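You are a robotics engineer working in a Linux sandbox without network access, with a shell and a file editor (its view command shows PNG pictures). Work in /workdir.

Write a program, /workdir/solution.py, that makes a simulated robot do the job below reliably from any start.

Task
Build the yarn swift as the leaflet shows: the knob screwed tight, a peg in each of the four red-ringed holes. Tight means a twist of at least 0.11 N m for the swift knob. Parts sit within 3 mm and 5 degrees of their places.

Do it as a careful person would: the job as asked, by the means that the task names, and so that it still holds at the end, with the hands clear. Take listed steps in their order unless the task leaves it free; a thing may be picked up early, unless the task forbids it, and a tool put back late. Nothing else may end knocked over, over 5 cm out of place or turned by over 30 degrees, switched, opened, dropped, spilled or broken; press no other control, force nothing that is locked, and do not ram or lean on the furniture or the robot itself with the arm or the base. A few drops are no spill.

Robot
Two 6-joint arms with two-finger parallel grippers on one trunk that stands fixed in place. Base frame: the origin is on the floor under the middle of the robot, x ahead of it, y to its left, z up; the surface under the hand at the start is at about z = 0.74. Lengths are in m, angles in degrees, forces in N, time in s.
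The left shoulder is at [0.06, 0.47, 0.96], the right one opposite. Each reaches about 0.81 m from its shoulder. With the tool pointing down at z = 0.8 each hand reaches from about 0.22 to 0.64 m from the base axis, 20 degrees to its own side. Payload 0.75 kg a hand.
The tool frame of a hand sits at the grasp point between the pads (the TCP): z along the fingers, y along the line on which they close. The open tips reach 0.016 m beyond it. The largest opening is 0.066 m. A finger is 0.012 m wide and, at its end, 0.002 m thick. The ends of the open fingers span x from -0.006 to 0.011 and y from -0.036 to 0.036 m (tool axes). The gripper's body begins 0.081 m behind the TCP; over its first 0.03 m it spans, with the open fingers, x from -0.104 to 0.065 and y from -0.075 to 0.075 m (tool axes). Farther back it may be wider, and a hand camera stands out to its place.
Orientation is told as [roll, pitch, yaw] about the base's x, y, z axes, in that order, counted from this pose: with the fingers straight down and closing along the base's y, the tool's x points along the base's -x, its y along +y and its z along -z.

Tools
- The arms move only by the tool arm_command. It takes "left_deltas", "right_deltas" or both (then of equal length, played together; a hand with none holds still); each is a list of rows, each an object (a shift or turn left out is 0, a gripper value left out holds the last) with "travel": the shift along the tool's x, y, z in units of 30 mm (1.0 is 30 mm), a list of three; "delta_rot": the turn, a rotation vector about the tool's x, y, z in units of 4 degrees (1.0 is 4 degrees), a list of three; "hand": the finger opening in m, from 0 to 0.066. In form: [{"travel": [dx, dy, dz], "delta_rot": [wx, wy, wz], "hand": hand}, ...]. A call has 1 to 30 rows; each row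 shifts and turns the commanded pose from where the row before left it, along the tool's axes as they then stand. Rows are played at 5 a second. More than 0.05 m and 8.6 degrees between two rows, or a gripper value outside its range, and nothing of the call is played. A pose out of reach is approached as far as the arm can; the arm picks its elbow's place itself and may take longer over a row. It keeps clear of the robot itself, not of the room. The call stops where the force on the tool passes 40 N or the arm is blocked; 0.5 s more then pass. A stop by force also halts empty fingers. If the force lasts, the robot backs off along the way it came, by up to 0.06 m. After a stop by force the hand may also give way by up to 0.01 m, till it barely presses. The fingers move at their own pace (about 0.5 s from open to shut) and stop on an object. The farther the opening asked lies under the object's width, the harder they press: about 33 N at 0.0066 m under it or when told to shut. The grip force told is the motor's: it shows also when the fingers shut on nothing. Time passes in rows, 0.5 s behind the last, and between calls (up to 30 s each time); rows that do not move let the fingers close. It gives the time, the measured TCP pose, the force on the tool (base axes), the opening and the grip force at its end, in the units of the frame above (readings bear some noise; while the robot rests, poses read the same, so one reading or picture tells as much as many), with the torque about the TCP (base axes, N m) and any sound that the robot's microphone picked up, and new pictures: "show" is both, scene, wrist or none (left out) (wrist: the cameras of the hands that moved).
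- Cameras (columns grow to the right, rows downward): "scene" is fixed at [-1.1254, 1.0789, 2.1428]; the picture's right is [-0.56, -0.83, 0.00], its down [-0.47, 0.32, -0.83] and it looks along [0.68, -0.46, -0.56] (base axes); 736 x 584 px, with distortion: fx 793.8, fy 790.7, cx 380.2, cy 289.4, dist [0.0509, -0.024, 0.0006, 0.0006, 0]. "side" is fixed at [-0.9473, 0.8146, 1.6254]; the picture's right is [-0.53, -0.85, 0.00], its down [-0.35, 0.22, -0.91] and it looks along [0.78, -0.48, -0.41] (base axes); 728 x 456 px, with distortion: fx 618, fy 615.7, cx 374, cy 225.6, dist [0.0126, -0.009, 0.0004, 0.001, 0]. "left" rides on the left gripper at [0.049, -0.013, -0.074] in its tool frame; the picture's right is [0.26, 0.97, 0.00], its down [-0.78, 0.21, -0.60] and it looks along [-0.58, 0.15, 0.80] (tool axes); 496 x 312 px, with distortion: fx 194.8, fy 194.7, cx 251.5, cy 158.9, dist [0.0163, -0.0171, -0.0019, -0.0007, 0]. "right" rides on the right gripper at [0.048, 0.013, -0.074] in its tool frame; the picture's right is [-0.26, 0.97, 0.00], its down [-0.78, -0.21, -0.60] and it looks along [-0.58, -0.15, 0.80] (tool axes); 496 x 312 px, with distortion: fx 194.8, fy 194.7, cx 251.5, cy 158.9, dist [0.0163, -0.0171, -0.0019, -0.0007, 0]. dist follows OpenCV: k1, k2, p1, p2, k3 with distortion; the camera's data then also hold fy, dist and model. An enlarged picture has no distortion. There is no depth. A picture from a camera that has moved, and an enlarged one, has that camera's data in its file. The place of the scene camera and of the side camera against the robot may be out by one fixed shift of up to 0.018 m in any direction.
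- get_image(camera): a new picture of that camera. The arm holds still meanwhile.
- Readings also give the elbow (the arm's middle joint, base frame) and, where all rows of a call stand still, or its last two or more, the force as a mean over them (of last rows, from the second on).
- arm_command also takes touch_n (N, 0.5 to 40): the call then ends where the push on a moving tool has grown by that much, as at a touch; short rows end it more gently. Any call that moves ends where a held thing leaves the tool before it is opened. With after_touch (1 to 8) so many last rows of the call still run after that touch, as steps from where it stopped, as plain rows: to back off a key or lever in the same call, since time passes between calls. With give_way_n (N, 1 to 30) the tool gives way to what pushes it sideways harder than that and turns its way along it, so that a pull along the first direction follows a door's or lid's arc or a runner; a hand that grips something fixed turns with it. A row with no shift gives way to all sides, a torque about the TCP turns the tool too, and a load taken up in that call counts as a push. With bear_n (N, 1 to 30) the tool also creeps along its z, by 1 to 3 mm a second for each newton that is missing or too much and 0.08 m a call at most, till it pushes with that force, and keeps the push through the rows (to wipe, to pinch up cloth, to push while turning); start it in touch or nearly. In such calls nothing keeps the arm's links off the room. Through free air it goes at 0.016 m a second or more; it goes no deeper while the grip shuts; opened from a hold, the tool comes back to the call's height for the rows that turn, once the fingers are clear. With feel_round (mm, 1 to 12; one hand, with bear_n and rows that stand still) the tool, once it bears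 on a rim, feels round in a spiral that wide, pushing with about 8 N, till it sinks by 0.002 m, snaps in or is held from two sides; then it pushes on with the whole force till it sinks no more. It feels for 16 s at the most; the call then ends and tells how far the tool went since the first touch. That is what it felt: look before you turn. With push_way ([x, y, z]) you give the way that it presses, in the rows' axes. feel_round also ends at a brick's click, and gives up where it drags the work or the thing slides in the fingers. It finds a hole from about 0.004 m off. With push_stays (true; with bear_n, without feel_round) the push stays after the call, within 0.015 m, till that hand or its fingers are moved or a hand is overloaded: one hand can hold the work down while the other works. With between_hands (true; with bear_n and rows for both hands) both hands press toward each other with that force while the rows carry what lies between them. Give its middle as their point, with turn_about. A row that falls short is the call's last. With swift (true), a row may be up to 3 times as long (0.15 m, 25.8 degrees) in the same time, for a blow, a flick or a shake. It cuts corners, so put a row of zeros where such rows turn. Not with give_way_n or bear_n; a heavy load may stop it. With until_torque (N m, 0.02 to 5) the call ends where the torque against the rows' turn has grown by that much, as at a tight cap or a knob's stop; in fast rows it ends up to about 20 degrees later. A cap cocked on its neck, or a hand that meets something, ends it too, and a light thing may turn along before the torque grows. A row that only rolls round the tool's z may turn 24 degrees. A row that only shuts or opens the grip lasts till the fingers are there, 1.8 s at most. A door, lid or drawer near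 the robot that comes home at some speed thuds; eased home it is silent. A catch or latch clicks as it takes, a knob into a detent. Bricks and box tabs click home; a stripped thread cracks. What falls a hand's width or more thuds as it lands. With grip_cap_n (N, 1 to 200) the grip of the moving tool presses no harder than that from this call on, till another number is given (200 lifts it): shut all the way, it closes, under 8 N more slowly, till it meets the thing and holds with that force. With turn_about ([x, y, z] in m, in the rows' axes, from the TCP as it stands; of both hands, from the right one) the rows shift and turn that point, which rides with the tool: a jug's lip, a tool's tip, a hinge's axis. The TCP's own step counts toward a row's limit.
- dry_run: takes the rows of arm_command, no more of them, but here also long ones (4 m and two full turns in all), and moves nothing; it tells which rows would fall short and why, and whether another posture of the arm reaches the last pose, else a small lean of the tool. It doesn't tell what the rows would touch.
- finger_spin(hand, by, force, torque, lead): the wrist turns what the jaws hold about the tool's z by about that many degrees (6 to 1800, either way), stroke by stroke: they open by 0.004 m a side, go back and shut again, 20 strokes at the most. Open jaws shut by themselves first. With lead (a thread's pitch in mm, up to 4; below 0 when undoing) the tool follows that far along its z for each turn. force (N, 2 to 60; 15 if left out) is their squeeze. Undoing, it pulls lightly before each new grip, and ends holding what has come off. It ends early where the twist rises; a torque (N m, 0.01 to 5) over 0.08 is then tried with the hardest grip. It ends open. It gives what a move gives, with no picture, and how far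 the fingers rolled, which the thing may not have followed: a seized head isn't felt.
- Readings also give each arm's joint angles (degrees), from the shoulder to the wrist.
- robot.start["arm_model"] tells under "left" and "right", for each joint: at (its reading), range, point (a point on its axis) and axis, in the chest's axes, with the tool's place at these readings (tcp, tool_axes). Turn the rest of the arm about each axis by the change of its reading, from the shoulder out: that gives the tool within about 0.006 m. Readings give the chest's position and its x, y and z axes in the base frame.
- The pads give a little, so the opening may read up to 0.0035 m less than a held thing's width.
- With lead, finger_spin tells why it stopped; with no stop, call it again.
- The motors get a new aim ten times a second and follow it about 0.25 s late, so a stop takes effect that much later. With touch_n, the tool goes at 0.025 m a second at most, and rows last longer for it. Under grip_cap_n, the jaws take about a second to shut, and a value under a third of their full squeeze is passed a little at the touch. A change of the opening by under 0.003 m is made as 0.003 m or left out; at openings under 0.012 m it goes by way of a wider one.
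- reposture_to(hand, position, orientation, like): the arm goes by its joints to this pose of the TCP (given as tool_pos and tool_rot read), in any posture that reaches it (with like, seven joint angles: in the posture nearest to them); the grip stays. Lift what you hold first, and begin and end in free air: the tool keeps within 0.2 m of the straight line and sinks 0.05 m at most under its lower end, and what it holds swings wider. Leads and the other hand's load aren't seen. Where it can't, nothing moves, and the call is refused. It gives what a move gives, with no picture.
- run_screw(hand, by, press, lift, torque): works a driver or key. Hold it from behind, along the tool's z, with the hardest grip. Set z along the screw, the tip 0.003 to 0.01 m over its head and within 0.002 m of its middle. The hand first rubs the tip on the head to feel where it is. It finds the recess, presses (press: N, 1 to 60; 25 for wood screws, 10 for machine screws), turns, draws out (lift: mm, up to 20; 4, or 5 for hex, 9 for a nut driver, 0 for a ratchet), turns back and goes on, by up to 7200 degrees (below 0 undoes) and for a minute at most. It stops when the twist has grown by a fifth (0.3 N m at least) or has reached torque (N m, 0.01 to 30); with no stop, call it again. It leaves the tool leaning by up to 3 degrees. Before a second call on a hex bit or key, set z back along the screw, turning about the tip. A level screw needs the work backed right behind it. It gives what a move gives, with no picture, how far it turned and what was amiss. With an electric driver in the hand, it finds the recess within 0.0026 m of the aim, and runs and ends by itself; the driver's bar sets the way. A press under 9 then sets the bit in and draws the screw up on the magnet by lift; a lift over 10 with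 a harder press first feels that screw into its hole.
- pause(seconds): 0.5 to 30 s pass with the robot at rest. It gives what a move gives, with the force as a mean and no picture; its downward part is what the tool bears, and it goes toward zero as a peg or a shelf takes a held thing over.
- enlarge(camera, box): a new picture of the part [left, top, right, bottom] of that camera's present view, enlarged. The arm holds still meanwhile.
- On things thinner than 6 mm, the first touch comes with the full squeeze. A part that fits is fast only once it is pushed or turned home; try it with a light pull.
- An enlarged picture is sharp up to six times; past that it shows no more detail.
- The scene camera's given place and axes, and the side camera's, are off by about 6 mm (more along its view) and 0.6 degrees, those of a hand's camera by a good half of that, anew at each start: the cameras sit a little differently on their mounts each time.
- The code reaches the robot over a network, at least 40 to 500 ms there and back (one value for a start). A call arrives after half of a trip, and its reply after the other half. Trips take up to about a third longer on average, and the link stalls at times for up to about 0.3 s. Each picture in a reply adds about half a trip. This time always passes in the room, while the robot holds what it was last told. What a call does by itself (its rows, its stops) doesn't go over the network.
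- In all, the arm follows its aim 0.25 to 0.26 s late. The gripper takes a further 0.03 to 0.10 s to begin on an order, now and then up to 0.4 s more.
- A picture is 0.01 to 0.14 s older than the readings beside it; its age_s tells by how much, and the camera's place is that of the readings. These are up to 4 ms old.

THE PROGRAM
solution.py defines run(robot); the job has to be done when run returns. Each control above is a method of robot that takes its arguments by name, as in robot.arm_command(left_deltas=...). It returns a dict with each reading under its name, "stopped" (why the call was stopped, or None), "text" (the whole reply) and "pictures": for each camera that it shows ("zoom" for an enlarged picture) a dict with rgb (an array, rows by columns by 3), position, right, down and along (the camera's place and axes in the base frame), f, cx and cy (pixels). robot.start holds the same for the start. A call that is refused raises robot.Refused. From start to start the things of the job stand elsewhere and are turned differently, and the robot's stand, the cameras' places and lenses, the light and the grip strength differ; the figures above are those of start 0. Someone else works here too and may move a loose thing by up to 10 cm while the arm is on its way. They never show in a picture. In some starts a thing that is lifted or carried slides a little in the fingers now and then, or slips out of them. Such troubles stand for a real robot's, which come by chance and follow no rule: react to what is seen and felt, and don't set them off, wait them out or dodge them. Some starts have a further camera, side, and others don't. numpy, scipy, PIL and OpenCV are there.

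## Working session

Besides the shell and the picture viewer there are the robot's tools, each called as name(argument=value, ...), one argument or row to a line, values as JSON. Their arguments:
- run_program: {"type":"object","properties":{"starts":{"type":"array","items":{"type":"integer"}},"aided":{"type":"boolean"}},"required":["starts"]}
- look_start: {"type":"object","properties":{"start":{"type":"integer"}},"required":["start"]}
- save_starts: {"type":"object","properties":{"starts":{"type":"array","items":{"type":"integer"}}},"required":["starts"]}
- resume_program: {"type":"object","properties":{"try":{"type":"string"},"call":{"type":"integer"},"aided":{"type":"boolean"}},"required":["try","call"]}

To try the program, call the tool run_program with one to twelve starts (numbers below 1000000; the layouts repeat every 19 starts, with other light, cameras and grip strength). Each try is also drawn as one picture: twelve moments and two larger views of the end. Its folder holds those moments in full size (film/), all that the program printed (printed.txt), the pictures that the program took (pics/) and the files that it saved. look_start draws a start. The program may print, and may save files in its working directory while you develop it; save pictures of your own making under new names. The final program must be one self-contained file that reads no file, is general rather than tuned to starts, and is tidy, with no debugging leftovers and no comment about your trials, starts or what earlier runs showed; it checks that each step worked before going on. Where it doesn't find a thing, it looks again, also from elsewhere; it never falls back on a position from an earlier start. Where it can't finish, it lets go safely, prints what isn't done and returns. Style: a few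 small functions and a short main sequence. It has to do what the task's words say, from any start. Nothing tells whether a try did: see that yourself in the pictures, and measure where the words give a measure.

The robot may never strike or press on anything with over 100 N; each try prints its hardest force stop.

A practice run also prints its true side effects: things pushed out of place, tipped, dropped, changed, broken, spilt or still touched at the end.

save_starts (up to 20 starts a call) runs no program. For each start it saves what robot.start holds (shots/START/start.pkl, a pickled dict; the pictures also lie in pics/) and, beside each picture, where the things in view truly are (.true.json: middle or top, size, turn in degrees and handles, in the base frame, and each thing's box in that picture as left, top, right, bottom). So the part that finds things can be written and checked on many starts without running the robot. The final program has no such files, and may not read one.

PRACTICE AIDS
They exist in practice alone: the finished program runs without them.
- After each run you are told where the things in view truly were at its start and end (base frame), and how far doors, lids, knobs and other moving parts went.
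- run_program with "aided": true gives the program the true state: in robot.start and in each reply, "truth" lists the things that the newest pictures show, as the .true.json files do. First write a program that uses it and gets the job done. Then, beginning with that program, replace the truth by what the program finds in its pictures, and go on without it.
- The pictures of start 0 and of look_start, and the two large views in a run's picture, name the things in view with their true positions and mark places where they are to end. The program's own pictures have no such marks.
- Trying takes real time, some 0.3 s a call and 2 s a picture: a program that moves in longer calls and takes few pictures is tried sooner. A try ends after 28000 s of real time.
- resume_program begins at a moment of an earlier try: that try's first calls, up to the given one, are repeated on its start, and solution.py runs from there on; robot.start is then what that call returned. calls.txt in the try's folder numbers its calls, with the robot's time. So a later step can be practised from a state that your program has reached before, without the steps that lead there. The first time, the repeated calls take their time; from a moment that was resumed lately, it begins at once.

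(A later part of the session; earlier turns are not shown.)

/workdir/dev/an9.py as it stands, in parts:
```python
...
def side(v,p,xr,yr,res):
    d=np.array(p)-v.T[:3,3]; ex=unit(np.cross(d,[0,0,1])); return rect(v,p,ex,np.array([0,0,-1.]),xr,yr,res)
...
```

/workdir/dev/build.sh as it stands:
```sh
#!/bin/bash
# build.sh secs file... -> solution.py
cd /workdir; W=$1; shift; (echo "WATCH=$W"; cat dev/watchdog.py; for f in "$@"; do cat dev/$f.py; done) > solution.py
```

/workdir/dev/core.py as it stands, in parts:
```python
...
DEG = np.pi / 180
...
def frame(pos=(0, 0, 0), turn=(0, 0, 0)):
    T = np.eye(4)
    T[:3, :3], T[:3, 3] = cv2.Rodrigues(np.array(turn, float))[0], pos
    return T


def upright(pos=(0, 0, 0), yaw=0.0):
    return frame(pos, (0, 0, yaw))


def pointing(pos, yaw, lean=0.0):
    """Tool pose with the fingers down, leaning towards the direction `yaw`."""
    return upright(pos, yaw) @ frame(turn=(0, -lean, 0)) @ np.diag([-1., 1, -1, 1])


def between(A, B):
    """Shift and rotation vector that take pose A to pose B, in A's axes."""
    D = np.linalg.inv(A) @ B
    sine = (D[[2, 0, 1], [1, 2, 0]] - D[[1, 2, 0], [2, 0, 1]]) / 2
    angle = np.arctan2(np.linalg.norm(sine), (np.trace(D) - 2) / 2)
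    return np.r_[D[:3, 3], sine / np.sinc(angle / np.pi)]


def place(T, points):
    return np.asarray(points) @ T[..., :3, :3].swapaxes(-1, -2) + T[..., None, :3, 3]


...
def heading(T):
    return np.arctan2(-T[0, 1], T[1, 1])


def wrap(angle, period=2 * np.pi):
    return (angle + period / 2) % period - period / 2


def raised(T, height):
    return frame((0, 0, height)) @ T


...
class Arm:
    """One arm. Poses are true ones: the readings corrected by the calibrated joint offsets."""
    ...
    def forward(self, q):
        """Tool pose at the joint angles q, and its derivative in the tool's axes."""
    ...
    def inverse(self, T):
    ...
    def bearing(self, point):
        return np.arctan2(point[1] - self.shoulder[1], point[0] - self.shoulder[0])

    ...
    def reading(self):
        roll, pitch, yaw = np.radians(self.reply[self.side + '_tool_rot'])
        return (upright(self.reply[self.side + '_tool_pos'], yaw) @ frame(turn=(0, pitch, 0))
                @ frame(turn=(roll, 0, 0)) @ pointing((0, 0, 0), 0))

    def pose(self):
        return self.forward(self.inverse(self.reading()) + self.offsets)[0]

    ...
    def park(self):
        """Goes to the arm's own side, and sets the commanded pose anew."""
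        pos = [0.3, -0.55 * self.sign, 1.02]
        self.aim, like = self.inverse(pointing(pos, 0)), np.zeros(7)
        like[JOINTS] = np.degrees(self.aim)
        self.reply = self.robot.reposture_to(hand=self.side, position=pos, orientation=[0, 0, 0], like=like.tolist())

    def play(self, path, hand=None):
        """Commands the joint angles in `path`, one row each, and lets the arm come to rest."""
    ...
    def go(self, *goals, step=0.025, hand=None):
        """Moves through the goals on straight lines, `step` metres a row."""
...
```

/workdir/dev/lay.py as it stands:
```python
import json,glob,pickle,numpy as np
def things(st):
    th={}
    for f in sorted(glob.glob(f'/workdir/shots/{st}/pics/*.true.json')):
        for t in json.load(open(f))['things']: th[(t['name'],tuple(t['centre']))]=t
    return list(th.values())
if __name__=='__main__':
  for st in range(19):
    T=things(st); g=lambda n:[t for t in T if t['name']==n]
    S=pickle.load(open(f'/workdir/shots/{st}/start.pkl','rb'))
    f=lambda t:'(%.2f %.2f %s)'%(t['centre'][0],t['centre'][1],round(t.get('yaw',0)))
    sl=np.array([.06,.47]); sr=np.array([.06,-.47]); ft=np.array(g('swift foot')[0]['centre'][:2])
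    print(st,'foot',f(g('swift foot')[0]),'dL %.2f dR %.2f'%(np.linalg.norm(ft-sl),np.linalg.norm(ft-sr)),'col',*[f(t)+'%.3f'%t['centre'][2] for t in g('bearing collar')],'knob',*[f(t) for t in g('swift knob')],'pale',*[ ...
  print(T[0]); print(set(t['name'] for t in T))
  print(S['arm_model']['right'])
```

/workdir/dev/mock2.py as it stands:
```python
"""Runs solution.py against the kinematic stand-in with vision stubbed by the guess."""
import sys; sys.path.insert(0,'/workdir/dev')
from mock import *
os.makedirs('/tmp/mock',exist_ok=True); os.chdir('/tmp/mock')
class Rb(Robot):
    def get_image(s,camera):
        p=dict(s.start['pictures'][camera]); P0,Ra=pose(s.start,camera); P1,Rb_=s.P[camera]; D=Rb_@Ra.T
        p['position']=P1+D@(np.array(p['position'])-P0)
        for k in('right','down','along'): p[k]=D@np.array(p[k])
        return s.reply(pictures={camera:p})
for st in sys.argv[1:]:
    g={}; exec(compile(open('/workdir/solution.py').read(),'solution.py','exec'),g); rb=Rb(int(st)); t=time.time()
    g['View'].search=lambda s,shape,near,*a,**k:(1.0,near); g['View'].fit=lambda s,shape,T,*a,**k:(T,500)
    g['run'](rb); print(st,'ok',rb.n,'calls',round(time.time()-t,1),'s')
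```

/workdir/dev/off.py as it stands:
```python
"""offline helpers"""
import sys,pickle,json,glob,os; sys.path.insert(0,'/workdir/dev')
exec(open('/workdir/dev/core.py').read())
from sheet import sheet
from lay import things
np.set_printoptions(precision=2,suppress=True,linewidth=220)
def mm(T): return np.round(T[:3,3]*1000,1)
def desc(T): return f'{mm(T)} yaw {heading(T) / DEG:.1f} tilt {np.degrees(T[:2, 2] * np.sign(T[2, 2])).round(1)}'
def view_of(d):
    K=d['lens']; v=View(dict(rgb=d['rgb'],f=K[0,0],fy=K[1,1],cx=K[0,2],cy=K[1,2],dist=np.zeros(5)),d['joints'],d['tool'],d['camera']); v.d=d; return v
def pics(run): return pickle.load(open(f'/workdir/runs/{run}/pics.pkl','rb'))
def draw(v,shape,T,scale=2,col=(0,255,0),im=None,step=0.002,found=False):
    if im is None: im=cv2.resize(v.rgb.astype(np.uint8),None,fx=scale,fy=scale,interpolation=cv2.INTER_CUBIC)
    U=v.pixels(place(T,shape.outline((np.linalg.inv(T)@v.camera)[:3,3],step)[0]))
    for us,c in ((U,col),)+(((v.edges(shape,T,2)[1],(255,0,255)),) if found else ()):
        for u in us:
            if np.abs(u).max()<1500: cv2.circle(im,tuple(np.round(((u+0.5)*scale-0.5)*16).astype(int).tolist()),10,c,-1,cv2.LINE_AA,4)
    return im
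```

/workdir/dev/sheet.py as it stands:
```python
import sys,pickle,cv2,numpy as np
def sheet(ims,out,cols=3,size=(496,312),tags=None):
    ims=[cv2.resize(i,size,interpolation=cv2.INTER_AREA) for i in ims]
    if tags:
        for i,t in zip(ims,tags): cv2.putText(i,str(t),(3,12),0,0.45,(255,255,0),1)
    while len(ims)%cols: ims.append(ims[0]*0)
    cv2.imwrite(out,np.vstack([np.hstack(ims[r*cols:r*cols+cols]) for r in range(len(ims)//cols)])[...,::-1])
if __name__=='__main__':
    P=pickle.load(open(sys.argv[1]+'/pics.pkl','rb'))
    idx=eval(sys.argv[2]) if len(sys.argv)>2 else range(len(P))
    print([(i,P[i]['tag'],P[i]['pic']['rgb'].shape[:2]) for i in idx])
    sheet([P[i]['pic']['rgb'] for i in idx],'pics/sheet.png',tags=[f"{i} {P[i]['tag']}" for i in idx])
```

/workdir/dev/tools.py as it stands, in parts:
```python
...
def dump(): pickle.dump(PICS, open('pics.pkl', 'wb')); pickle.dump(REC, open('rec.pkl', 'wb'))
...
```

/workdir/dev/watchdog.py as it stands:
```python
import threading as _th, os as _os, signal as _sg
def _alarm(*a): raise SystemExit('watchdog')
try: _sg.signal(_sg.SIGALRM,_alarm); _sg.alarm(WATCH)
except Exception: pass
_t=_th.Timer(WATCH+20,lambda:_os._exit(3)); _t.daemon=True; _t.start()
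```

run_program(
  starts=[0,2,7,16],
  aided=true,
)

```text
start 0: the program ran to its end; ended at 265 s after 148 calls; force stops 0; side effects: none; picture: runs/008_start0/film.png
truly, at the start (base frame, m): swift foot middle [0.417, 0.089, 0.775], turned -92.0 degrees; bearing collar middle [0.508, -0.151, 0.75], turned -64.0 degrees; pale swift arm middle [0.531, 0.39, 0.754], turned 10.0 degrees; dark swift arm middle [0.52, 0.455, 0.754], turned 10.0 degrees; yarn peg middle [0.381, -0.359, 0.803], turned -86.0 degrees; yarn peg middle [0.441, -0.355, 0.803], turned -86.0 degrees; yarn peg middle [0.501, -0.351, 0.803], turned -86.0 degrees; yarn peg middle [0.561, -0.347, 0.803], turned -86.0 degrees; swift knob middle [0.408, -0.162, 0.751], turned 153.0 degrees; peg tray middle [0.469, -0.318, 0.752], turned -86.0 degrees
truly, at the end (base frame, m): swift foot middle [0.424, 0.007, 0.775], turned -126.0 degrees; bearing collar middle [0.508, -0.153, 0.75], turned -65.0 degrees; pale swift arm middle [0.534, 0.383, 0.754], turned 9.0 degrees; dark swift arm middle [0.522, 0.452, 0.754], turned 10.0 degrees; yarn peg middle [0.319, -0.364, 0.759], turned -87.0 degrees; yarn peg middle [0.441, -0.356, 0.803], turned -86.0 degrees; yarn peg middle [0.501, -0.352, 0.803], turned -86.0 degrees; yarn peg middle [0.56, -0.348, 0.803], turned -86.0 degrees; swift knob middle [0.409, -0.163, 0.751], turned 152.0 degrees; pink napkin middle [0.405, 0.781, 0.76], its own corners [[0.402, 0.769, 0.74], [0.391, 0.727, 0.741], [0.465, 0.724, 0.741], [0.428, 0.856, 0.741]], 20% lying open; long tray middle [0.528, 0.422, 0.745], turned -80.0 degrees; peg tray middle [0.468, -0.319, 0.752], turned -86.0 degrees; yellow napkin middle [0.595, 0.738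, 0.754], its own corners [[0.655, 0.829, 0.752], [0.606, 0.774, 0.741], [0.524, 0.628, 0.742], [0.568, 0.803, 0.741]], 29% lying open

start 2: the program ran to its end; ended at 271 s after 148 calls; force stops 0; side effects: none; picture: runs/008_start2/film.png
truly, at the start (base frame, m): swift foot middle [0.507, 0.005, 0.775], turned -70.0 degrees; bearing collar middle [0.513, -0.29, 0.75], turned 127.0 degrees; pale swift arm middle [0.589, 0.271, 0.754], turned -5.0 degrees; dark swift arm middle [0.595, 0.336, 0.754], turned -5.0 degrees; yarn peg middle [0.437, -0.479, 0.803], turned -82.0 degrees; yarn peg middle [0.496, -0.47, 0.803], turned -82.0 degrees; yarn peg middle [0.556, -0.461, 0.803], turned -82.0 degrees; yarn peg middle [0.615, -0.453, 0.803], turned -82.0 degrees; swift knob middle [0.446, -0.288, 0.751], turned -78.0 degrees; peg tray middle [0.521, -0.431, 0.752], turned -82.0 degrees; long tray middle [0.592, 0.303, 0.745], turned -95.0 degrees
truly, at the end (base frame, m): swift foot middle [0.43, -0.001, 0.775], turned -42.0 degrees; bearing collar middle [0.513, -0.29, 0.75], turned 127.0 degrees; pale swift arm middle [0.588, 0.268, 0.754], turned -6.0 degrees; dark swift arm middle [0.594, 0.334, 0.754], turned -6.0 degrees; yarn peg middle [0.376, -0.49, 0.759], turned -86.0 degrees; yarn peg middle [0.495, -0.47, 0.803], turned -82.0 degrees; yarn peg middle [0.555, -0.461, 0.803], turned -82.0 degrees; yarn peg middle [0.614, -0.453, 0.803], turned -82.0 degrees; swift knob middle [0.446, -0.287, 0.751], turned -79.0 degrees; pink napkin middle [0.455, 0.681, 0.76], its own corners [[0.452, 0.669, 0.74], [0.441, 0.627, 0.741], [0.515, 0.624, 0.741], [0.478, 0.756, 0.741]], 20% lying open; peg tray middle [0.52,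 -0.431, 0.752], turned -82.0 degrees; yellow napkin middle [0.645, 0.638, 0.754], its own corners [[0.705, 0.728, 0.752], [0.656, 0.674, 0.741], [0.574, 0.528, 0.742], [0.618, 0.703, 0.741]], 29% lying open

start 7: the program crashed; ended at 10 s after 4 calls; force stops 0; side effects: none; picture: runs/008_start7/film.png
truly, at the start (base frame, m): swift foot middle [0.349, 0.111, 0.775], turned -53.0 degrees; bearing collar middle [0.394, -0.277, 0.756], turned -44.0 degrees; pale swift arm middle [0.429, 0.39, 0.754], turned 3.0 degrees; dark swift arm middle [0.425, 0.456, 0.754], turned 3.0 degrees; yarn peg middle [0.289, -0.381, 0.803], turned -84.0 degrees; yarn peg middle [0.349, -0.374, 0.803], turned -84.0 degrees; yarn peg middle [0.409, -0.368, 0.803], turned -84.0 degrees; yarn peg middle [0.468, -0.361, 0.803], turned -84.0 degrees; swift knob middle [0.321, -0.16, 0.751], turned 101.0 degrees; peg tray middle [0.375, -0.336, 0.752], turned -84.0 degrees; long tray middle [0.427, 0.423, 0.745], turned -87.0 degrees; leaflet middle [0.756, 0.102, 0.873], turned -86.0 degrees
truly, at the end (base frame, m): swift foot middle [0.349, 0.111, 0.775], turned -53.0 degrees; bearing collar middle [0.394, -0.277, 0.756], turned -44.0 degrees; pale swift arm middle [0.429, 0.39, 0.754], turned 3.0 degrees; dark swift arm middle [0.425, 0.456, 0.754], turned 3.0 degrees; yarn peg middle [0.289, -0.381, 0.803], turned -84.0 degrees; yarn peg middle [0.349, -0.374, 0.803], turned -84.0 degrees; yarn peg middle [0.409, -0.368, 0.803], turned -84.0 degrees; yarn peg middle [0.468, -0.361, 0.803], turned -84.0 degrees; swift knob middle [0.321, -0.16, 0.751], turned 101.0 degrees; peg tray middle [0.375, -0.336, 0.752], turned -84.0 degrees; leaflet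 middle [0.756, 0.102, 0.873], turned -86.0 degrees; long tray middle [0.427, 0.423, 0.745], turned -87.0 degrees
Traceback (most recent call last):
  File "solution.py", line 379, in run
    try: work(robot)
         ~~~~^^^^^^^
  File "solution.py", line 384, in work
    foot = survey(L, upright((0.46, 0.05, BENCH)))
  File "solution.py", line 354, in survey
    if not sight_foot(arm, arm.look_at(near[:3, 3], 0.34), near, 0.18, 0.012, np.arange(0, 90, 5) * DEG): raise Trouble('no foot')
                                                                                                          ^^^^^^^^^^^^^^^^^^^^^^^^
<run_path>.Trouble: no foot

start 16: the program ran to its end; ended at 296 s after 149 calls; force stops 0; side effects: none; picture: runs/008_start16/film.png
truly, at the start (base frame, m): swift foot middle [0.49, 0.005, 0.775], turned 92.0 degrees; bearing collar middle [0.481, -0.321, 0.756], turned 113.0 degrees; pale swift arm middle [0.55, 0.309, 0.754], turned 5.0 degrees; dark swift arm middle [0.544, 0.374, 0.754], turned 5.0 degrees; yarn peg middle [0.395, -0.412, 0.803], turned -93.0 degrees; yarn peg middle [0.455, -0.415, 0.803], turned -93.0 degrees; yarn peg middle [0.515, -0.418, 0.803], turned -93.0 degrees; yarn peg middle [0.575, -0.42, 0.803], turned -93.0 degrees; swift knob middle [0.368, -0.222, 0.751], turned -80.0 degrees; peg tray middle [0.486, -0.381, 0.752], turned -93.0 degrees
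truly, at the end (base frame, m): swift foot middle [0.418, -0.002, 0.775], turned 136.0 degrees; bearing collar middle [0.48, -0.321, 0.756], turned 110.0 degrees; pale swift arm middle [0.551, 0.304, 0.754], turned 5.0 degrees; dark swift arm middle [0.545, 0.372, 0.754], turned 5.0 degrees; yarn peg middle [0.484, -0.347, 0.754], turned -80.0 degrees; yarn peg middle [0.459, -0.414, 0.803], turned -97.0 degrees; yarn peg middle [0.519, -0.415, 0.803], turned -92.0 degrees; yarn peg middle [0.579, -0.416, 0.803], turned -91.0 degrees; swift knob middle [0.368, -0.222, 0.751], turned -81.0 degrees; pink napkin middle [0.405, 0.731, 0.76], its own corners [[0.402, 0.719, 0.74], [0.391, 0.677, 0.741], [0.465, 0.674, 0.741], [0.428, 0.806, 0.741]], 20% lying open; peg tray middle [0.489, -0.38, 0.752], turned -91.0 degrees; yellow napkin middle [0.595, 0.688, 0.754], its own corners [[0.655, 0.779, 0.752], [0.606, 0.724, 0.741], [0.524, 0.578, 0.742], [0.568, 0.753, 0.741]], 29% lying open; long tray middle [0.548, 0.337, 0.745], turned -85.0 degrees
```

```bash
cd /workdir; cat runs/008_start7/log.txt; cut -c1-190 runs/008_start0/log.txt | grep -v "^foot" | awk 'NR>9' | grep -n "" | sed -n '1,8p;16,40p;48,80p'; grep -h -e CAL runs/008_*/log.txt; grep -h "^foot" runs/008_*/log.txt | awk '{printf "%s/%s ",$2,$3}'
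```

```text
   l 9.8 at [408.2  75.4 980.8] yaw -46.1 tilt [ 0.8 -0.8] lag [-0.2  0.8 -8.3] [ 0.1 -0.8 -0.2 -0.  -0.1 -0.2] F [-6.9, 9.0, -3.5] open 0.066  
foot 0.21 119 [330.3 111.3 751.8] yaw 37.3 tilt [3.9 3. ]
1:CAL left [417.8  91.6 740. ] yaw -2.1 tilt [0. 0.] [ 1.3   0.14 -0.02 -3.59 -0.1  -0.91] [ 1.72 -1.26 -2.7 ] [-0.35 -0.5  -0.3 ] 8.8
2:   l 48.0 at [316.9 100.6 846.4] yaw -2.2 tilt [ 0.6 -0.7] lag [-1.   5.4 -6.6] [ 0.3 -0.3 -0.9 -0.   0.3  0.4] F [-3.5, 4.9, 0.6] open 0.066  
3:   l 51.6 at [317.5  98.4 759.4] yaw -2.3 tilt [ 0.5 -0.8] lag [-0.4  3.2 -3.6] [ 0.2 -0.5  0.1  0.  -0.5  0.3] F [0.2, -0.5, 1.7] open 0.066  
4:   l 53.4 at [316.7  98.3 758.3] yaw -2.2 tilt [ 0.4 -0.5] lag [-1.1  3.1 -4.7] [ 0.1 -0.5 -0.2 -0.   0.   0.2] F [-0.4, 3.1, 5.4] open 0.0396  
5:   l 59.4 at [341.1  70.1 756.5] yaw -42.0 tilt [ 0.7 -0.6] lag [ 1.8  9.4 -6.5] [ 0.9 -0.2 -1.1 -0.3  0.4 -2. ] F [-3.9, 7.6, 2.7] open 0.0411  
6:   l 61.2 at [337.9  66.4 756.7] yaw -44.6 tilt [ 0.5 -0.8] lag [-1.4  5.6 -6.3] [ 0.2 -0.4 -0.6  0.   0.1 -0.2] F [-3.6, 6.1, 1.2] open 0.066  
7:   l 63.4 at [336.7  67.3 842.7] yaw -44.7 tilt [ 1.3 -2. ] lag [ -2.6   6.6 -20.3] [ 0.1 -1.9 -0.8  0.1  0.3 -0.2] F [1.6, -1.8, -3.3] open 0.066  
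8:   l 65.7 at [355.5  31.8 976.2] yaw -53.4 tilt [-1.1  1.6] lag [ 1.   3.5 -8.2] [ 0.4 -0.3 -0.9 -0.1  0.2 -0.1] F [-6.1, 7.2, -2.9] open 0.066  
16:   l 98.0 at [380.7  54.5 821.2] yaw -69.8 tilt [-15.9  20.4] lag [-4.5  2.8 -8.1] [-0.2 -0.5 -0.5 -0.3 -0.2  0.3] F [-3.9, 4.3, 1.2] open 0.066  
17:CAL left [424.5  10.1 740. ] yaw 54.1 tilt [0. 0.] [ 1.28  0.01  0.12 -3.54 -0.2  -0.77] [ 1.86 -1.11 -1.93] [-0.26 -0.49 -0.3 ] 3.7
18:   l 100.8 at [375.2  60.1 848.5] yaw -70.2 tilt [-14.3  18.7] lag [ -5.4   5.7 -22.4] [-0.  -1.9 -0.9 -0.5  0.4  0.4] F [-0.1, 0.2, -3.7] open 0.066  
19:   l 105.2 at [416.9 369.2 991.8] yaw -12.4 tilt [ 2.  -0.6] lag [ -2.    1.2 -15. ] [ 0.1 -1.4 -1.1  0.   0.5  0.4] F [0.1, -0.2, -4.5] open 0.066  
20:   l 108.0 at [499.2 381.6 900.3] yaw -9.9 tilt [ 1.5 -0.1] lag [-5.5  1.  -8.2] [ 0.1 -0.5 -0.9 -0.2 -0.1  0.3] F [-7.5, 1.3, 0.0] open 0.066  
21:   l 111.4 at [557.6 395.2 821.6] yaw 9.8 tilt [-13.9  -2.3] lag [-2.9  0.  -4.4] [ 0.1 -0.3 -0.3 -0.5  0.   0.6] F [0.8, 0.1, 1.6] open 0.0498  
22:   l 114.4 at [558.4 395.1 764. ] yaw 10.0 tilt [-14.   -2.4] lag [-2.2 -0.1 -2. ] [ 0.  -0.1 -0.1 -0.5 -0.3  0.5] F [-1.5, -0.2, 7.9] open 0.0498  
23:   l 116.7 at [559.3 392.1 764. ] yaw 9.9 tilt [-14.5  -2.3] lag [-1.2 -3.1 -2. ] [-0.3 -0.2 -0.2 -0.3  0.3 -0. ] F [-1.6, -1.4, 7.6] open 0.0273  
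24:   l 120.1 at [551.2 396.5 822.6] yaw 9.8 tilt [-12.   -3.2] lag [ -9.4   1.3 -23.4] [-0.1 -2.1 -1.   0.2  0.3 -0.1] F [1.8, -0.3, -6.1] open 0.0273  
25:   l 123.5 at [558.7 394.  763.9] yaw 9.4 tilt [-14.1  -2.2] lag [-1.8 -1.2 -2.1] [-0.  -0.2 -0.1 -0.8 -0.1  1.1] F [-0.5, 0.2, 9.5] open 0.0273  
26:   l 124.8 at [559.6 398.2 764.1] yaw 10.3 tilt [-14.3  -2.7] lag [-0.9  3.  -1.9] [ 0.3 -0.2 -0.   0.  -0.1  0. ] F [-2.3, 1.4, 7.3] open 0.0501  
27:   l 127.0 at [553.1 398.  844.4] yaw 10.3 tilt [-12.2  -2.8] lag [ -7.5   2.8 -21.6] [ 0.3 -1.9 -1.  -0.3  0.4  0.1] F [0.1, 0.1, -4.4] open 0.0504  
28:   l 128.4 at [553.1 397.8 845.1] yaw 10.3 tilt [-12.1  -2.9] lag [ -7.5   2.6 -20.9] [ 0.2 -1.9 -0.8 -0.2  0.1 -0. ] F [-0.2, -1.0, -3.5] open 0.066  
29:   l 131.3 at [493.8 443.2 893.5] yaw -2.1 tilt [1.7 0. ] lag [ -1.5   1.  -15. ] [ 0.2 -1.9 -0.2 -0.1  0.4  0.5] F [7.5, -1.0, -2.4] open 0.066  
30:   l 134.2 at [547.  458.5 820.9] yaw 9.6 tilt [-13.9  -2.3] lag [-2.5 -1.7 -5.1] [-0.1 -0.5 -0.2 -0.5  0.   0.6] F [1.6, -0.5, 1.6] open 0.0501  
31:   l 137.2 at [547.1 459.5 763.9] yaw 9.7 tilt [-14.   -2.4] lag [-2.4 -0.7 -2.1] [-0.  -0.2 -0.  -0.5 -0.4  0.6] F [-2.5, -0.4, 7.9] open 0.0498  
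32:   l 139.5 at [548.2 457.7 763.9] yaw 10.0 tilt [-14.3  -2.3] lag [-1.3 -2.5 -2.1] [-0.2 -0.2 -0.  -0.4 -0.1  0.1] F [-2.7, -1.7, 6.5] open 0.0273  
33:   l 143.0 at [539.1 460.6 822.6] yaw 10.1 tilt [-11.9  -2.6] lag [-10.5   0.4 -23.4] [ 0.  -2.1 -1.2 -0.1  0.5  0. ] F [0.8, -0.2, -6.0] open 0.0273  
34:   l 146.3 at [546.3 460.6 764. ] yaw 10.3 tilt [-14.   -2.6] lag [-3.3  0.4 -2. ] [ 0.  -0.  -0.3  0.  -0.2 -0.4] F [-0.7, 0.2, 7.5] open 0.0273  
35:   l 147.7 at [547.3 464.6 764. ] yaw 10.3 tilt [-14.3  -2.8] lag [-2.2  4.4 -2. ] [ 0.5 -0.1 -0.3  0.1  0.1  0.1] F [-0.1, 1.5, 7.6] open 0.0501  
36:   l 149.9 at [541.5 462.5 844.9] yaw 10.3 tilt [-12.   -2.9] lag [ -8.1   2.3 -21.1] [ 0.1 -2.  -0.8  0.3  0.1 -0.4] F [0.0, 0.7, -3.3] open 0.0501  
37:   l 151.3 at [542.  461.4 847.4] yaw 10.2 tilt [-12.2  -2.7] lag [ -7.5   1.2 -18.6] [ 0.1 -1.7 -0.7  0.   0.  -0.2] F [4.9, -0.2, -2.6] open 0.066  
38:   r 158.5 at [360.1 -41.7 980.5] yaw 52.4 tilt [0.5 0.9] lag [-0.9 -1.9 -8.1] [ 0.  -0.3 -1.1  0.1  0.3 -0.3] F [-6.4, -7.9, -3.2] open 0.066  
39:   r 161.1 at [395.  -23.5 903.6] yaw 51.9 tilt [-1.  -1.2] lag [-2.5 -3.9 -8.6] [ 0.  -0.3 -1.1  0.  -0.   0.1] F [-6.0, -7.8, -0.9] open 0.066  
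40:   r 165.2 at [403.4   0.8 850.1] yaw -6.9 tilt [-5.  -6.4] lag [-0.2 -2.6 -5.8] [ 0.1 -0.5 -0.2  0.  -0.2  0.3] F [1.4, 0.3, 2.6] open 0.066  
48:   r 194.5 at [ 294.3 -311.2 1017.3] yaw 29.5 tilt [1.3 1. ] lag [ -1.    0.1 -10. ] [-0.2 -1.2 -0.8  0.1  0.3 -0.2] F [0.6, 1.0, -3.0] open 0.066  
49:   r 197.1 at [ 392.6 -304.7 1021.4] yaw 23.0 tilt [0.5 0.4] lag [-1.8 -0.8 -5.9] [-0.1 -0.2 -0.9  0.1  0.4 -0.1] F [-5.0, -2.3, -2.6] open 0.066  
50:   r 199.7 at [ 491.5 -298.5 1019.6] yaw 18.9 tilt [0.9 0.5] lag [-2.8  0.5 -7.7] [-0.3 -0.2 -1.2  0.2  0.4 -0.2] F [-7.2, -3.2, -2.6] open 0.066  
51:   r 202.8 at [ 480.4 -158.8  896.4] yaw 35.3 tilt [0.9 0.7] lag [-3.6 -1.9 -7.6] [-0.1 -0.3 -0.9  0.1  0.1 -0.2] F [-7.0, -5.0, -0.6] open 0.066  
52:   r 205.3 at [ 501.9 -153.5  815.1] yaw 35.4 tilt [1.1 0.9] lag [-6.1 -2.5 -6.9] [-0.2 -0.2 -0.9  0.1 -0.3 -0.2] F [-6.8, -4.3, 1.3] open 0.06  
53:   r 208.3 at [ 505.8 -152.   757.7] yaw 35.6 tilt [0.6 0.5] lag [-2.2 -1.  -4.3] [-0.1 -0.5  0.1  0.1 -0.4  0. ] F [0.4, 0.5, 2.7] open 0.06  
54:   r 210.1 at [ 505.7 -152.1  757.4] yaw 35.7 tilt [0.7 0.3] lag [-2.3 -1.1 -4.6] [-0.  -0.5  0.1 -0.1 -0.3  0.3] F [-6.7, -3.3, 3.8] open 0.0342  
55:   r 212.9 at [ 499.9 -156.3  786.8] yaw 35.7 tilt [2.5 1.6] lag [ -8.1  -5.3 -25.2] [-0.  -2.4 -0.5 -0.1 -0.   0.2] F [2.5, 2.7, -4.2] open 0.0342  
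56:   r 215.7 at [ 505.5 -152.4  757.6] yaw 35.6 tilt [0.5 0.4] lag [-2.5 -1.4 -4.4] [-0.  -0.3 -0.2 -0.  -0.1  0.1] F [1.1, -0.4, 2.0] open 0.0342  
57:   r 217.1 at [ 505.3 -153.4  756. ] yaw 35.7 tilt [0.6 0.6] lag [-2.7 -2.4 -6. ] [-0.  -0.5 -0.2  0.2 -0.1  0.1] F [-1.0, -2.1, 0.9] open 0.0504  
58:   r 219.7 at [ 504.5 -154.3  887.8] yaw 35.4 tilt [2.  1.7] lag [ -3.5  -3.3 -24.2] [-0.  -2.  -1.   0.2  0.4 -0.1] F [-0.2, 0.8, -3.8] open 0.0504  
59:   r 221.0 at [ 504.8 -154.4  888.7] yaw 35.4 tilt [1.9 1.6] lag [ -3.2  -3.4 -23.3] [ 0.  -1.9 -1.   0.2  0.4 -0.1] F [0.9, 0.1, -3.9] open 0.066  
60:   r 223.2 at [ 383.4 -173.1  890.1] yaw 41.7 tilt [1.6 1.5] lag [ -1.4  -2.7 -13.9] [ 0.1 -1.9  0.1  0.  -0.4  0.3] F [5.0, 3.9, -1.9] open 0.066  
61:   r 225.6 at [ 402.5 -164.7  817.2] yaw 41.8 tilt [0.9 0.9] lag [-5.5 -2.7 -5.8] [-0.3 -0.4 -0.6  0.1 -0.3 -0.1] F [-4.7, -3.6, 1.6] open 0.06  
62:   r 228.7 at [ 406.3 -162.1  760.4] yaw 41.8 tilt [0.4 0.4] lag [-1.7 -0.1 -2.6] [-0.2 -0.4  0.2  0.1 -0.4  0. ] F [1.1, 0.5, 1.4] open 0.06  
63:   r 230.9 at [ 406.4 -162.4  760. ] yaw 41.8 tilt [0.4 0.4] lag [-1.6 -0.4 -3. ] [-0.1 -0.5  0.2  0.1 -0.3  0.1] F [-0.4, 0.1, 3.9] open 0.0306  
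64:   r 233.7 at [ 401.5 -167.5  794.1] yaw 41.5 tilt [1.7 1.7] lag [ -6.5  -5.5 -18.9] [-0.1 -2.1 -0.6  0.2  0.2 -0.2] F [0.5, -0.4, -4.9] open 0.0306  
65:   r 236.5 at [ 406.4 -163.   760. ] yaw 41.6 tilt [0.3 0.5] lag [-1.6 -1.  -3. ] [-0.1 -0.4  0.1  0.2 -0.3 -0.2] F [1.1, 0.9, 5.0] open 0.0306  
66:   r 237.9 at [ 406.2 -163.2  759.6] yaw 41.6 tilt [0.3 0.5] lag [-1.8 -1.2 -3.4] [-0.1 -0.4 -0.   0.2 -0.2 -0.2] F [0.0, 0.2, 1.7] open 0.0495  
67:   r 240.5 at [ 404.9 -164.8  894.9] yaw 41.5 tilt [1.5 1.6] lag [ -3.1  -2.8 -18.1] [-0.1 -1.8 -0.7  0.2  0.3 -0.2] F [0.5, 0.3, -3.3] open 0.0495  
68:   r 241.8 at [ 404.6 -164.8  896.5] yaw 41.4 tilt [1.7 1.7] lag [ -3.4  -2.8 -16.5] [-0.1 -1.8 -0.4  0.2 -0.2 -0.2] F [-0.3, 1.1, -2.9] open 0.0657  
69:   r 244.8 at [ 341.8 -357.1  955. ] yaw 19.1 tilt [0.9 0.4] lag [ 1.2  1.  -6.4] [-0.1 -1.4  0.2  0.1  0.2 -0.2] F [5.1, 1.6, 0.4] open 0.0657  
70:   r 247.4 at [ 376.5 -360.3  895.6] yaw 0.1 tilt [0.9 0.5] lag [-4.5 -1.3 -4.4] [-0.1 -0.3 -0.7  0.2 -0.1 -0.2] F [-3.7, -1.3, 0.2] open 0.0396  
71:   r 250.4 at [ 380.  -359.2  839.2] yaw 0.3 tilt [0.2 0.2] lag [-1.  -0.2 -0.8] [-0.1 -0.1 -0.   0.1 -0.1  0.2] F [0.4, 1.1, 2.7] open 0.0396  
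72:   r 252.2 at [ 379.4 -359.4  838.3] yaw -0.1 tilt [0.4 0.3] lag [-1.6 -0.4 -1.7] [-0.1 -0.3 -0.1  0.1 -0.2 -0.3] F [-3.6, -1.2, 3.5] open 0.0144  
73:   r 255.0 at [ 376.1 -360.9  879.3] yaw -0.2 tilt [1.8 0.7] lag [ -4.9  -1.9 -10.7] [-0.  -1.5 -0.5  0.1 -0.  -0.3] F [0.6, 0.7, -3.5] open 0.0144  
74:   r 258.2 at [ 386.5 -359.   847.2] yaw -0.4 tilt [-0.9 -0.3] lag [5.5 0.  7.2] [ 0.3  0.7  0.8  0.1 -0.5 -0.2] F [2.1, -0.5, 16.0] open 0.0144  
75:   r 259.6 at [ 380.1 -359.7  838.9] yaw -0.2 tilt [0.5 0.1] lag [-0.9 -0.7 -1.1] [ 0.1 -0.3  0.1 -0.  -0.4 -0.1] F [0.4, 0.4, 1.5] open 0.0504  
76:   r 262.2 at [ 378.7 -360.3  978.3] yaw -0.3 tilt [2.  0.7] lag [ -2.3  -1.3 -11.7] [ 0.1 -1.4 -0.7  0.1 -0.  -0.2] F [0.4, 0.2, -3.4] open 0.0504  
77:   r 263.6 at [ 378.7 -360.3  978.8] yaw -0.1 tilt [2.  0.7] lag [ -2.3  -1.3 -11.2] [ 0.  -1.4 -0.6  0.1 -0.1 -0.1] F [0.3, -0.1, -2.8] open 0.0654  
CAL left [417.8  91.6 740. ] yaw -2.1 tilt [0. 0.] [ 1.3   0.14 -0.02 -3.59 -0.1  -0.91] [ 1.72 -1.26 -2.7 ] [-0.35 -0.5  -0.3 ] 8.8
CAL left [424.5  10.1 740. ] yaw 54.1 tilt [0. 0.] [ 1.28  0.01  0.12 -3.54 -0.2  -0.77] [ 1.86 -1.11 -1.93] [-0.26 -0.49 -0.3 ] 3.7
CAL right [419.7   6.8 740. ] yaw 54.7 tilt [0. 0.] [ 0.6  -0.11  0.58 -1.65  0.25 -5.91] [ 1.84 -3.75 -1.82] [-0.15 -0.05 -0.11] 13.0
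CAL left [493.    5.4 740. ] yaw 2.1 tilt [0. 0.] [ 0.07  0.    0.15 -0.18 -0.76 -2.2 ] [-0.51 -1.25  3.8 ] [-0.31 -0.25 -0.13] 3.3
CAL left [419.8  -1.1 740. ] yaw 46.3 tilt [0. 0.] [ 0.07 -0.16  0.53 -0.2  -1.01 -2.15] [-0.18 -0.93  3.56] [-0.31 -0.27 -0.15] 6.7
CAL right [421.5  -0.5 740. ] yaw 45.4 tilt [0. 0.] [-1.63 -0.47  0.71  4.49 -1.41 -1.47] [ 1.61 -4.08 -9.42] [-0.03  0.12  0.05] 7.0
CAL left [503.5   6.6 740. ] yaw 19.5 tilt [0. 0.] [ 1.51 -0.01  0.44 -4.16  0.15  0.05] [ 0.82 -0.54 -5.28] [-0.08  0.02  0.01] 5.7
CAL left [427.4   1.2 740. ] yaw 47.8 tilt [0. 0.] [ 1.5  -0.16  0.83 -4.16 -0.2   0.48] [ 0.83  0.27 -5.24] [0.07 0.03 0.  ] 4.2
CAL right [427.7  -0.8 740. ] yaw 48.4 tilt [0. 0.] [ 0.71 -0.14  0.8  -1.96 -0.46  2.36] [ 0.45 -1.64  5.17] [ 0.15 -0.37 -0.2 ] 4.9
0.26/229 0.52/365 0.51/411 0.66/342 0.39/334 0.41/397 0.44/343 0.7/264 0.57/395 0.56/288 0.57/356 0.51/397 0.63/322 0.57/443 0.46/349 0.56/350 0.65/329 0.55/382 0.48/280 0.54/315 0.53/385 0.59/351 0.54/417 0.34/305 0.58/349 0.59/233 0.54/339 0.64/314 0.6/355 0.5/422 0.69/372 0.53/374 0.53/424 0.49/337 0.65/303 0.56/431 0.54/293 0.61/348 0.45/333 0.62/332 0.62/423 0.41/368 0.57/328 0.69/341 0.5/351 0.55/251 0.58/317 0.52/373 0.67/380 0.54/437 0.35/307 0.5/296 0.59/255 0.46/368 0.63/299 0.5/356 0.43/410 0.52/366 0.45/383 0.51/392 0.47/316 0.65/309 0.62/334 0.4/269 0.54/334 0.44/375 0.58/309 0.6/430 0.39/352 0.48/322 0.63/348 0.5/352 0.41/286 0.42/348 0.44/370 0.56/364 0.47/436 0.3/368 0.51/336 0.62/285 0.5/367 0.21/119 
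```

```bash
cd /workdir
cat > dev/show.py <<'E'
exec(open('/workdir/dev/off.py').read())
P=pics(sys.argv[1])
if len(sys.argv)<3: print([(i,p['tag']) for i,p in enumerate(P)])
else:
    idx=eval(sys.argv[2]); sheet([P[i]['rgb'] for i in idx],'/workdir/pics/sheet.png',tags=[f"{i} {P[i]['tag']}" for i in idx])
E
python3 dev/show.py 008_start0; python3 dev/show.py 008_start0 "[22,24,27,29,32,42,46,49,54]"
```

```text
[(0, 'foot'), (1, 'foot'), (2, 'foot'), (3, 'foot'), (4, 'foot'), (5, 'foot'), (6, 'foot'), (7, 'foot'), (8, 'foot'), (9, 'slide'), (10, 'slide'), (11, 'slide'), (12, 'slide'), (13, 'foot'), (14, 'foot'), (15, 'foot'), (16, 'foot'), (17, 'foot'), (18, 'foot'), (19, 'foot'), (20, 'foot'), (21, 'foot'), (22, 'pale'), (23, 'pale'), (24, 'pale'), (25, 'pale'), (26, 'pale'), (27, 'pale'), (28, 'dark'), (29, 'dark'), (30, 'dark'), (31, 'dark'), (32, 'dark'), (33, 'foot'), (34, 'foot'), (35, 'foot'), (36, 'foot'), (37, 'foot'), (38, 'foot'), (39, 'foot'), (40, 'foot'), (41, 'foot'), (42, 'scan'), (43, 'scan'), (44, 'scan'), (45, 'collar'), (46, 'collar'), (47, 'collar'), (48, 'collar'), (49, 'collar'), (50, 'knob'), (51, 'knob'), (52, 'knob'), (53, 'knob'), (54, 'knob'), (55, 'peg'), (56, 'peg'), (57, 'peg'), (58, 'peg'), (59, 'peg')]
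```

View /workdir/pics/sheet.png

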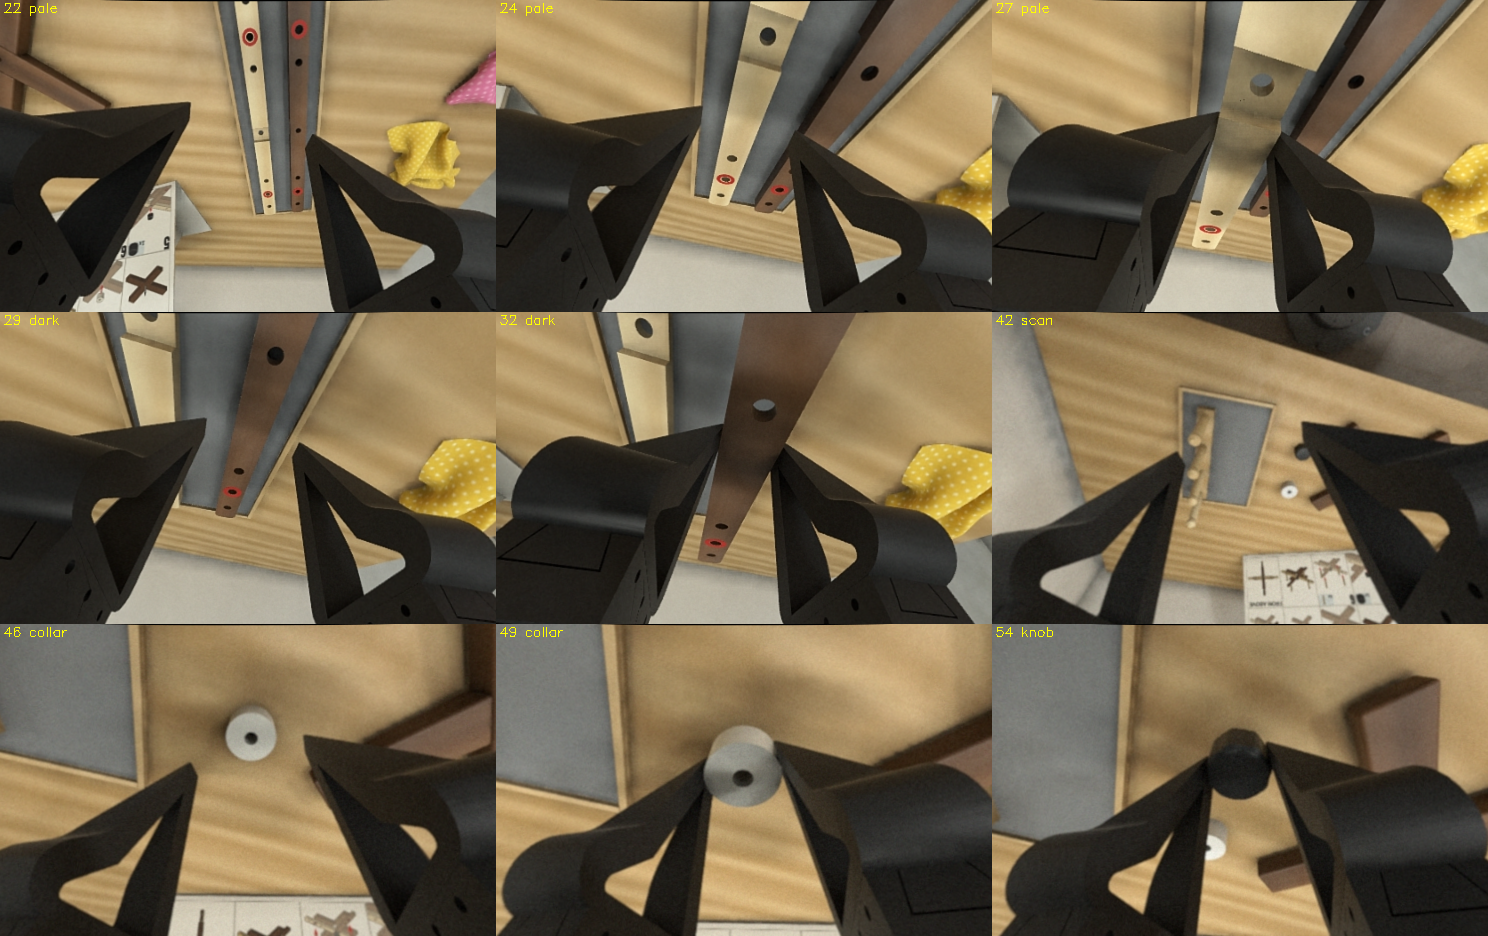

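```bash
cd /workdir; python3 - <<'E'
exec(open('/workdir/dev/off.py').read())
P=pics('008_start0'); Q=pics('008_start2')
sheet([P[55]['rgb'],P[56]['rgb'],P[59]['rgb'],cv2.imread('runs/008_start0/pegzoom.png')[...,::-1].copy(),Q[56]['rgb'],cv2.imread('runs/008_start2/pegzoom.png')[...,::-1].copy()],'pics/sheet.png')
E
```

```text
(no output)
```

View /workdir/pics/sheet.png

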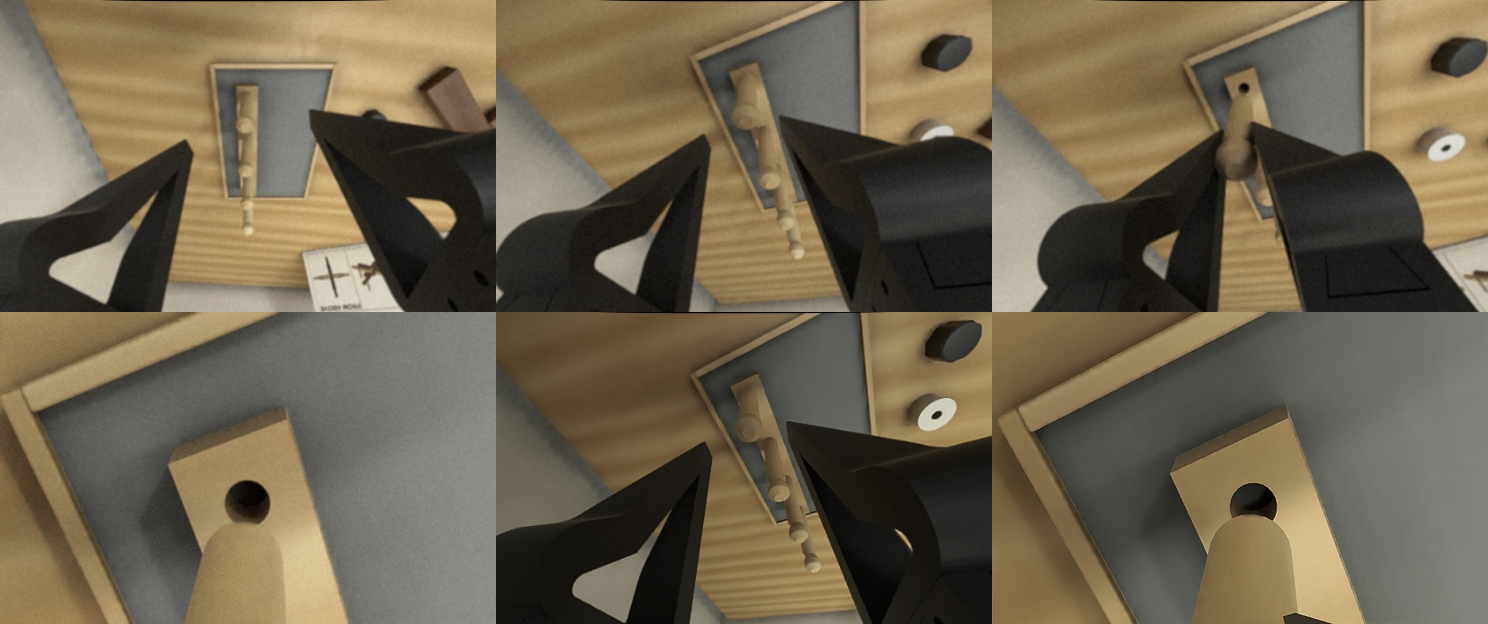

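```bash
cd /workdir
cat > dev/x2.py <<'E'
def align(arm, tip, goal, use):
    target = place(goal, tip)[0]
    for n in range(14):
        T, S = arm.forward(arm.inverse(arm.reading()) + arm.offsets)
        S = np.vstack([T[:3, :3] @ (S[:3] + np.cross(S[3:].T, tip).T), (T[:3, :3] @ S[3:])[2]])
        dq = np.zeros(6); dq[use] = np.linalg.solve(S[:, use], np.r_[target - place(T, tip)[0], wrap(heading(goal) - heading(T))])
        dq[1] = 0; far = np.abs(dq) * np.r_[np.linalg.norm(S[:3, :5], axis=0), 0.05] > 0.0003
        if not far.any(): break
        arm.play([arm.aim + far * np.sign(dq) * np.maximum(np.abs(dq), 0.1 * DEG)])
    return n, dq
def run(robot):
    L, R = Arm(robot, 'left'), Arm(robot, 'right')
    R.park(); L.park(); rng = np.random.default_rng(0); out = []
    for arm, pos, yaw, lean, tip in ((R, (0.41, -0.01, 0.83), 50, 0, (0, 0, 0.022)), (R, (0.304, -0.116, 0.884), 55, 0, (0, 0, 0.09)), (L, (0.44, -0.015, 0.83), -10, 20, (0.03, 0, 0.01))):
        if arm is L: R.park()
        tip = np.array(tip)
        for trial in range(6):
            goal = pointing(np.array(pos) + rng.normal(0, 0.003, 3), yaw * DEG, lean * DEG); target = place(goal, tip)[0]
            arm.go(frame(np.r_[rng.normal(0, 0.03, 2), 0.05]) @ goal)
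            q = arm.inverse(goal); lever = np.linalg.norm(target[:2] - arm.shoulder[:2])
            hover = arm.forward(q - np.eye(6)[1] * 0.014 / lever)[0]
            arm.go(raised(hover, 0.03), hover, step=0.006)
            n, dq = align(arm, tip, goal, [1, 3, 4, 5])
            if trial % 2: arm.play([arm.aim - np.eye(6)[2] * np.sign(arm.aim[2] - arm.inverse(arm.reading())[2]) * 0.3 * DEG])
            tr = []
            for k in range(9):
                e = place(arm.pose(), tip)[0] - target; e = upright(yaw=-arm.bearing(target))[:3, :3] @ e * 1000; tr.append(e)
                arm.play([arm.aim + np.eye(6)[1] * 0.002 / lever * s for s in (0.5, 1)])
            tr = np.array(tr); o = np.argsort(tr[:, 2])
            out.append(f"{arm.side[0]} n={n} miss r {np.interp(0, tr[o, 2], tr[o, 0]):.2f} t {np.interp(0, tr[o, 2], tr[o, 1]):.2f} z {tr[:, 2].round(1)} tilt {np.degrees(between(goal, arm.pose())[3:]).round(1)}")
    open('out.txt', 'w').write('\n'.join(out)); dump()
E
dev/build.sh 900 core tools x2; timeout 200 python3 dev/mock2.py 0; head -3 /tmp/mock/out.txt
```

```text
Traceback (most recent call last):
  File "/workdir/dev/mock2.py", line 14, in <module>
    g['run'](rb); print(st,'ok',rb.n,'calls',round(time.time()-t,1),'s')
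    ~~~~~~~~^^^^
  File "solution.py", line 362, in run
    arm.go(frame(np.r_[rng.normal(0, 0.03, 2), 0.05]) @ goal)
    ~~~~~~^^^^^^^^^^^^^^^^^^^^^^^^^^^^^^^^^^^^^^^^^^^^^^^^^^^
  File "solution.py", line 278, in go
    q0, q1 = path[-1], self.inverse(goal) - self.offsets
                       ~~~~~~~~~~~~^^^^^^
  File "solution.py", line 237, in inverse
    raise Trouble(f'the {self.side} arm cannot reach {np.round(T[:3, 3], 2)}')
Trouble: the right arm cannot reach [0.42 0.02 0.88]
head: cannot open '/tmp/mock/out.txt' for reading: No such file or directory
```

```bash
cd /workdir; sed -i 's/rng.normal(0, 0.03, 2), 0.05/rng.uniform(-0.015, 0.005), arm.sign * rng.uniform(-0.04, 0.005), 0.05/' dev/x2.py; dev/build.sh 900 core tools x2; timeout 200 python3 dev/mock2.py 0; head -3 /tmp/mock/out.txt
```

```text
0 ok 210 calls 2.2 s
r n=0 miss r -0.00 t -0.00 z [14. 12. 10.  8.  6.  4.  2. -0. -2.] tilt [0.  0.4 0. ]
r n=0 miss r -0.97 t -0.00 z [12.5 10.4  8.4  6.4  4.4  2.4  0.4 -1.6 -3.5] tilt [0.  0.7 0. ]
r n=0 miss r -0.00 t -0.00 z [14. 12. 10.  8.  6.  4.  2. -0. -2.] tilt [0.  0.4 0. ]
```

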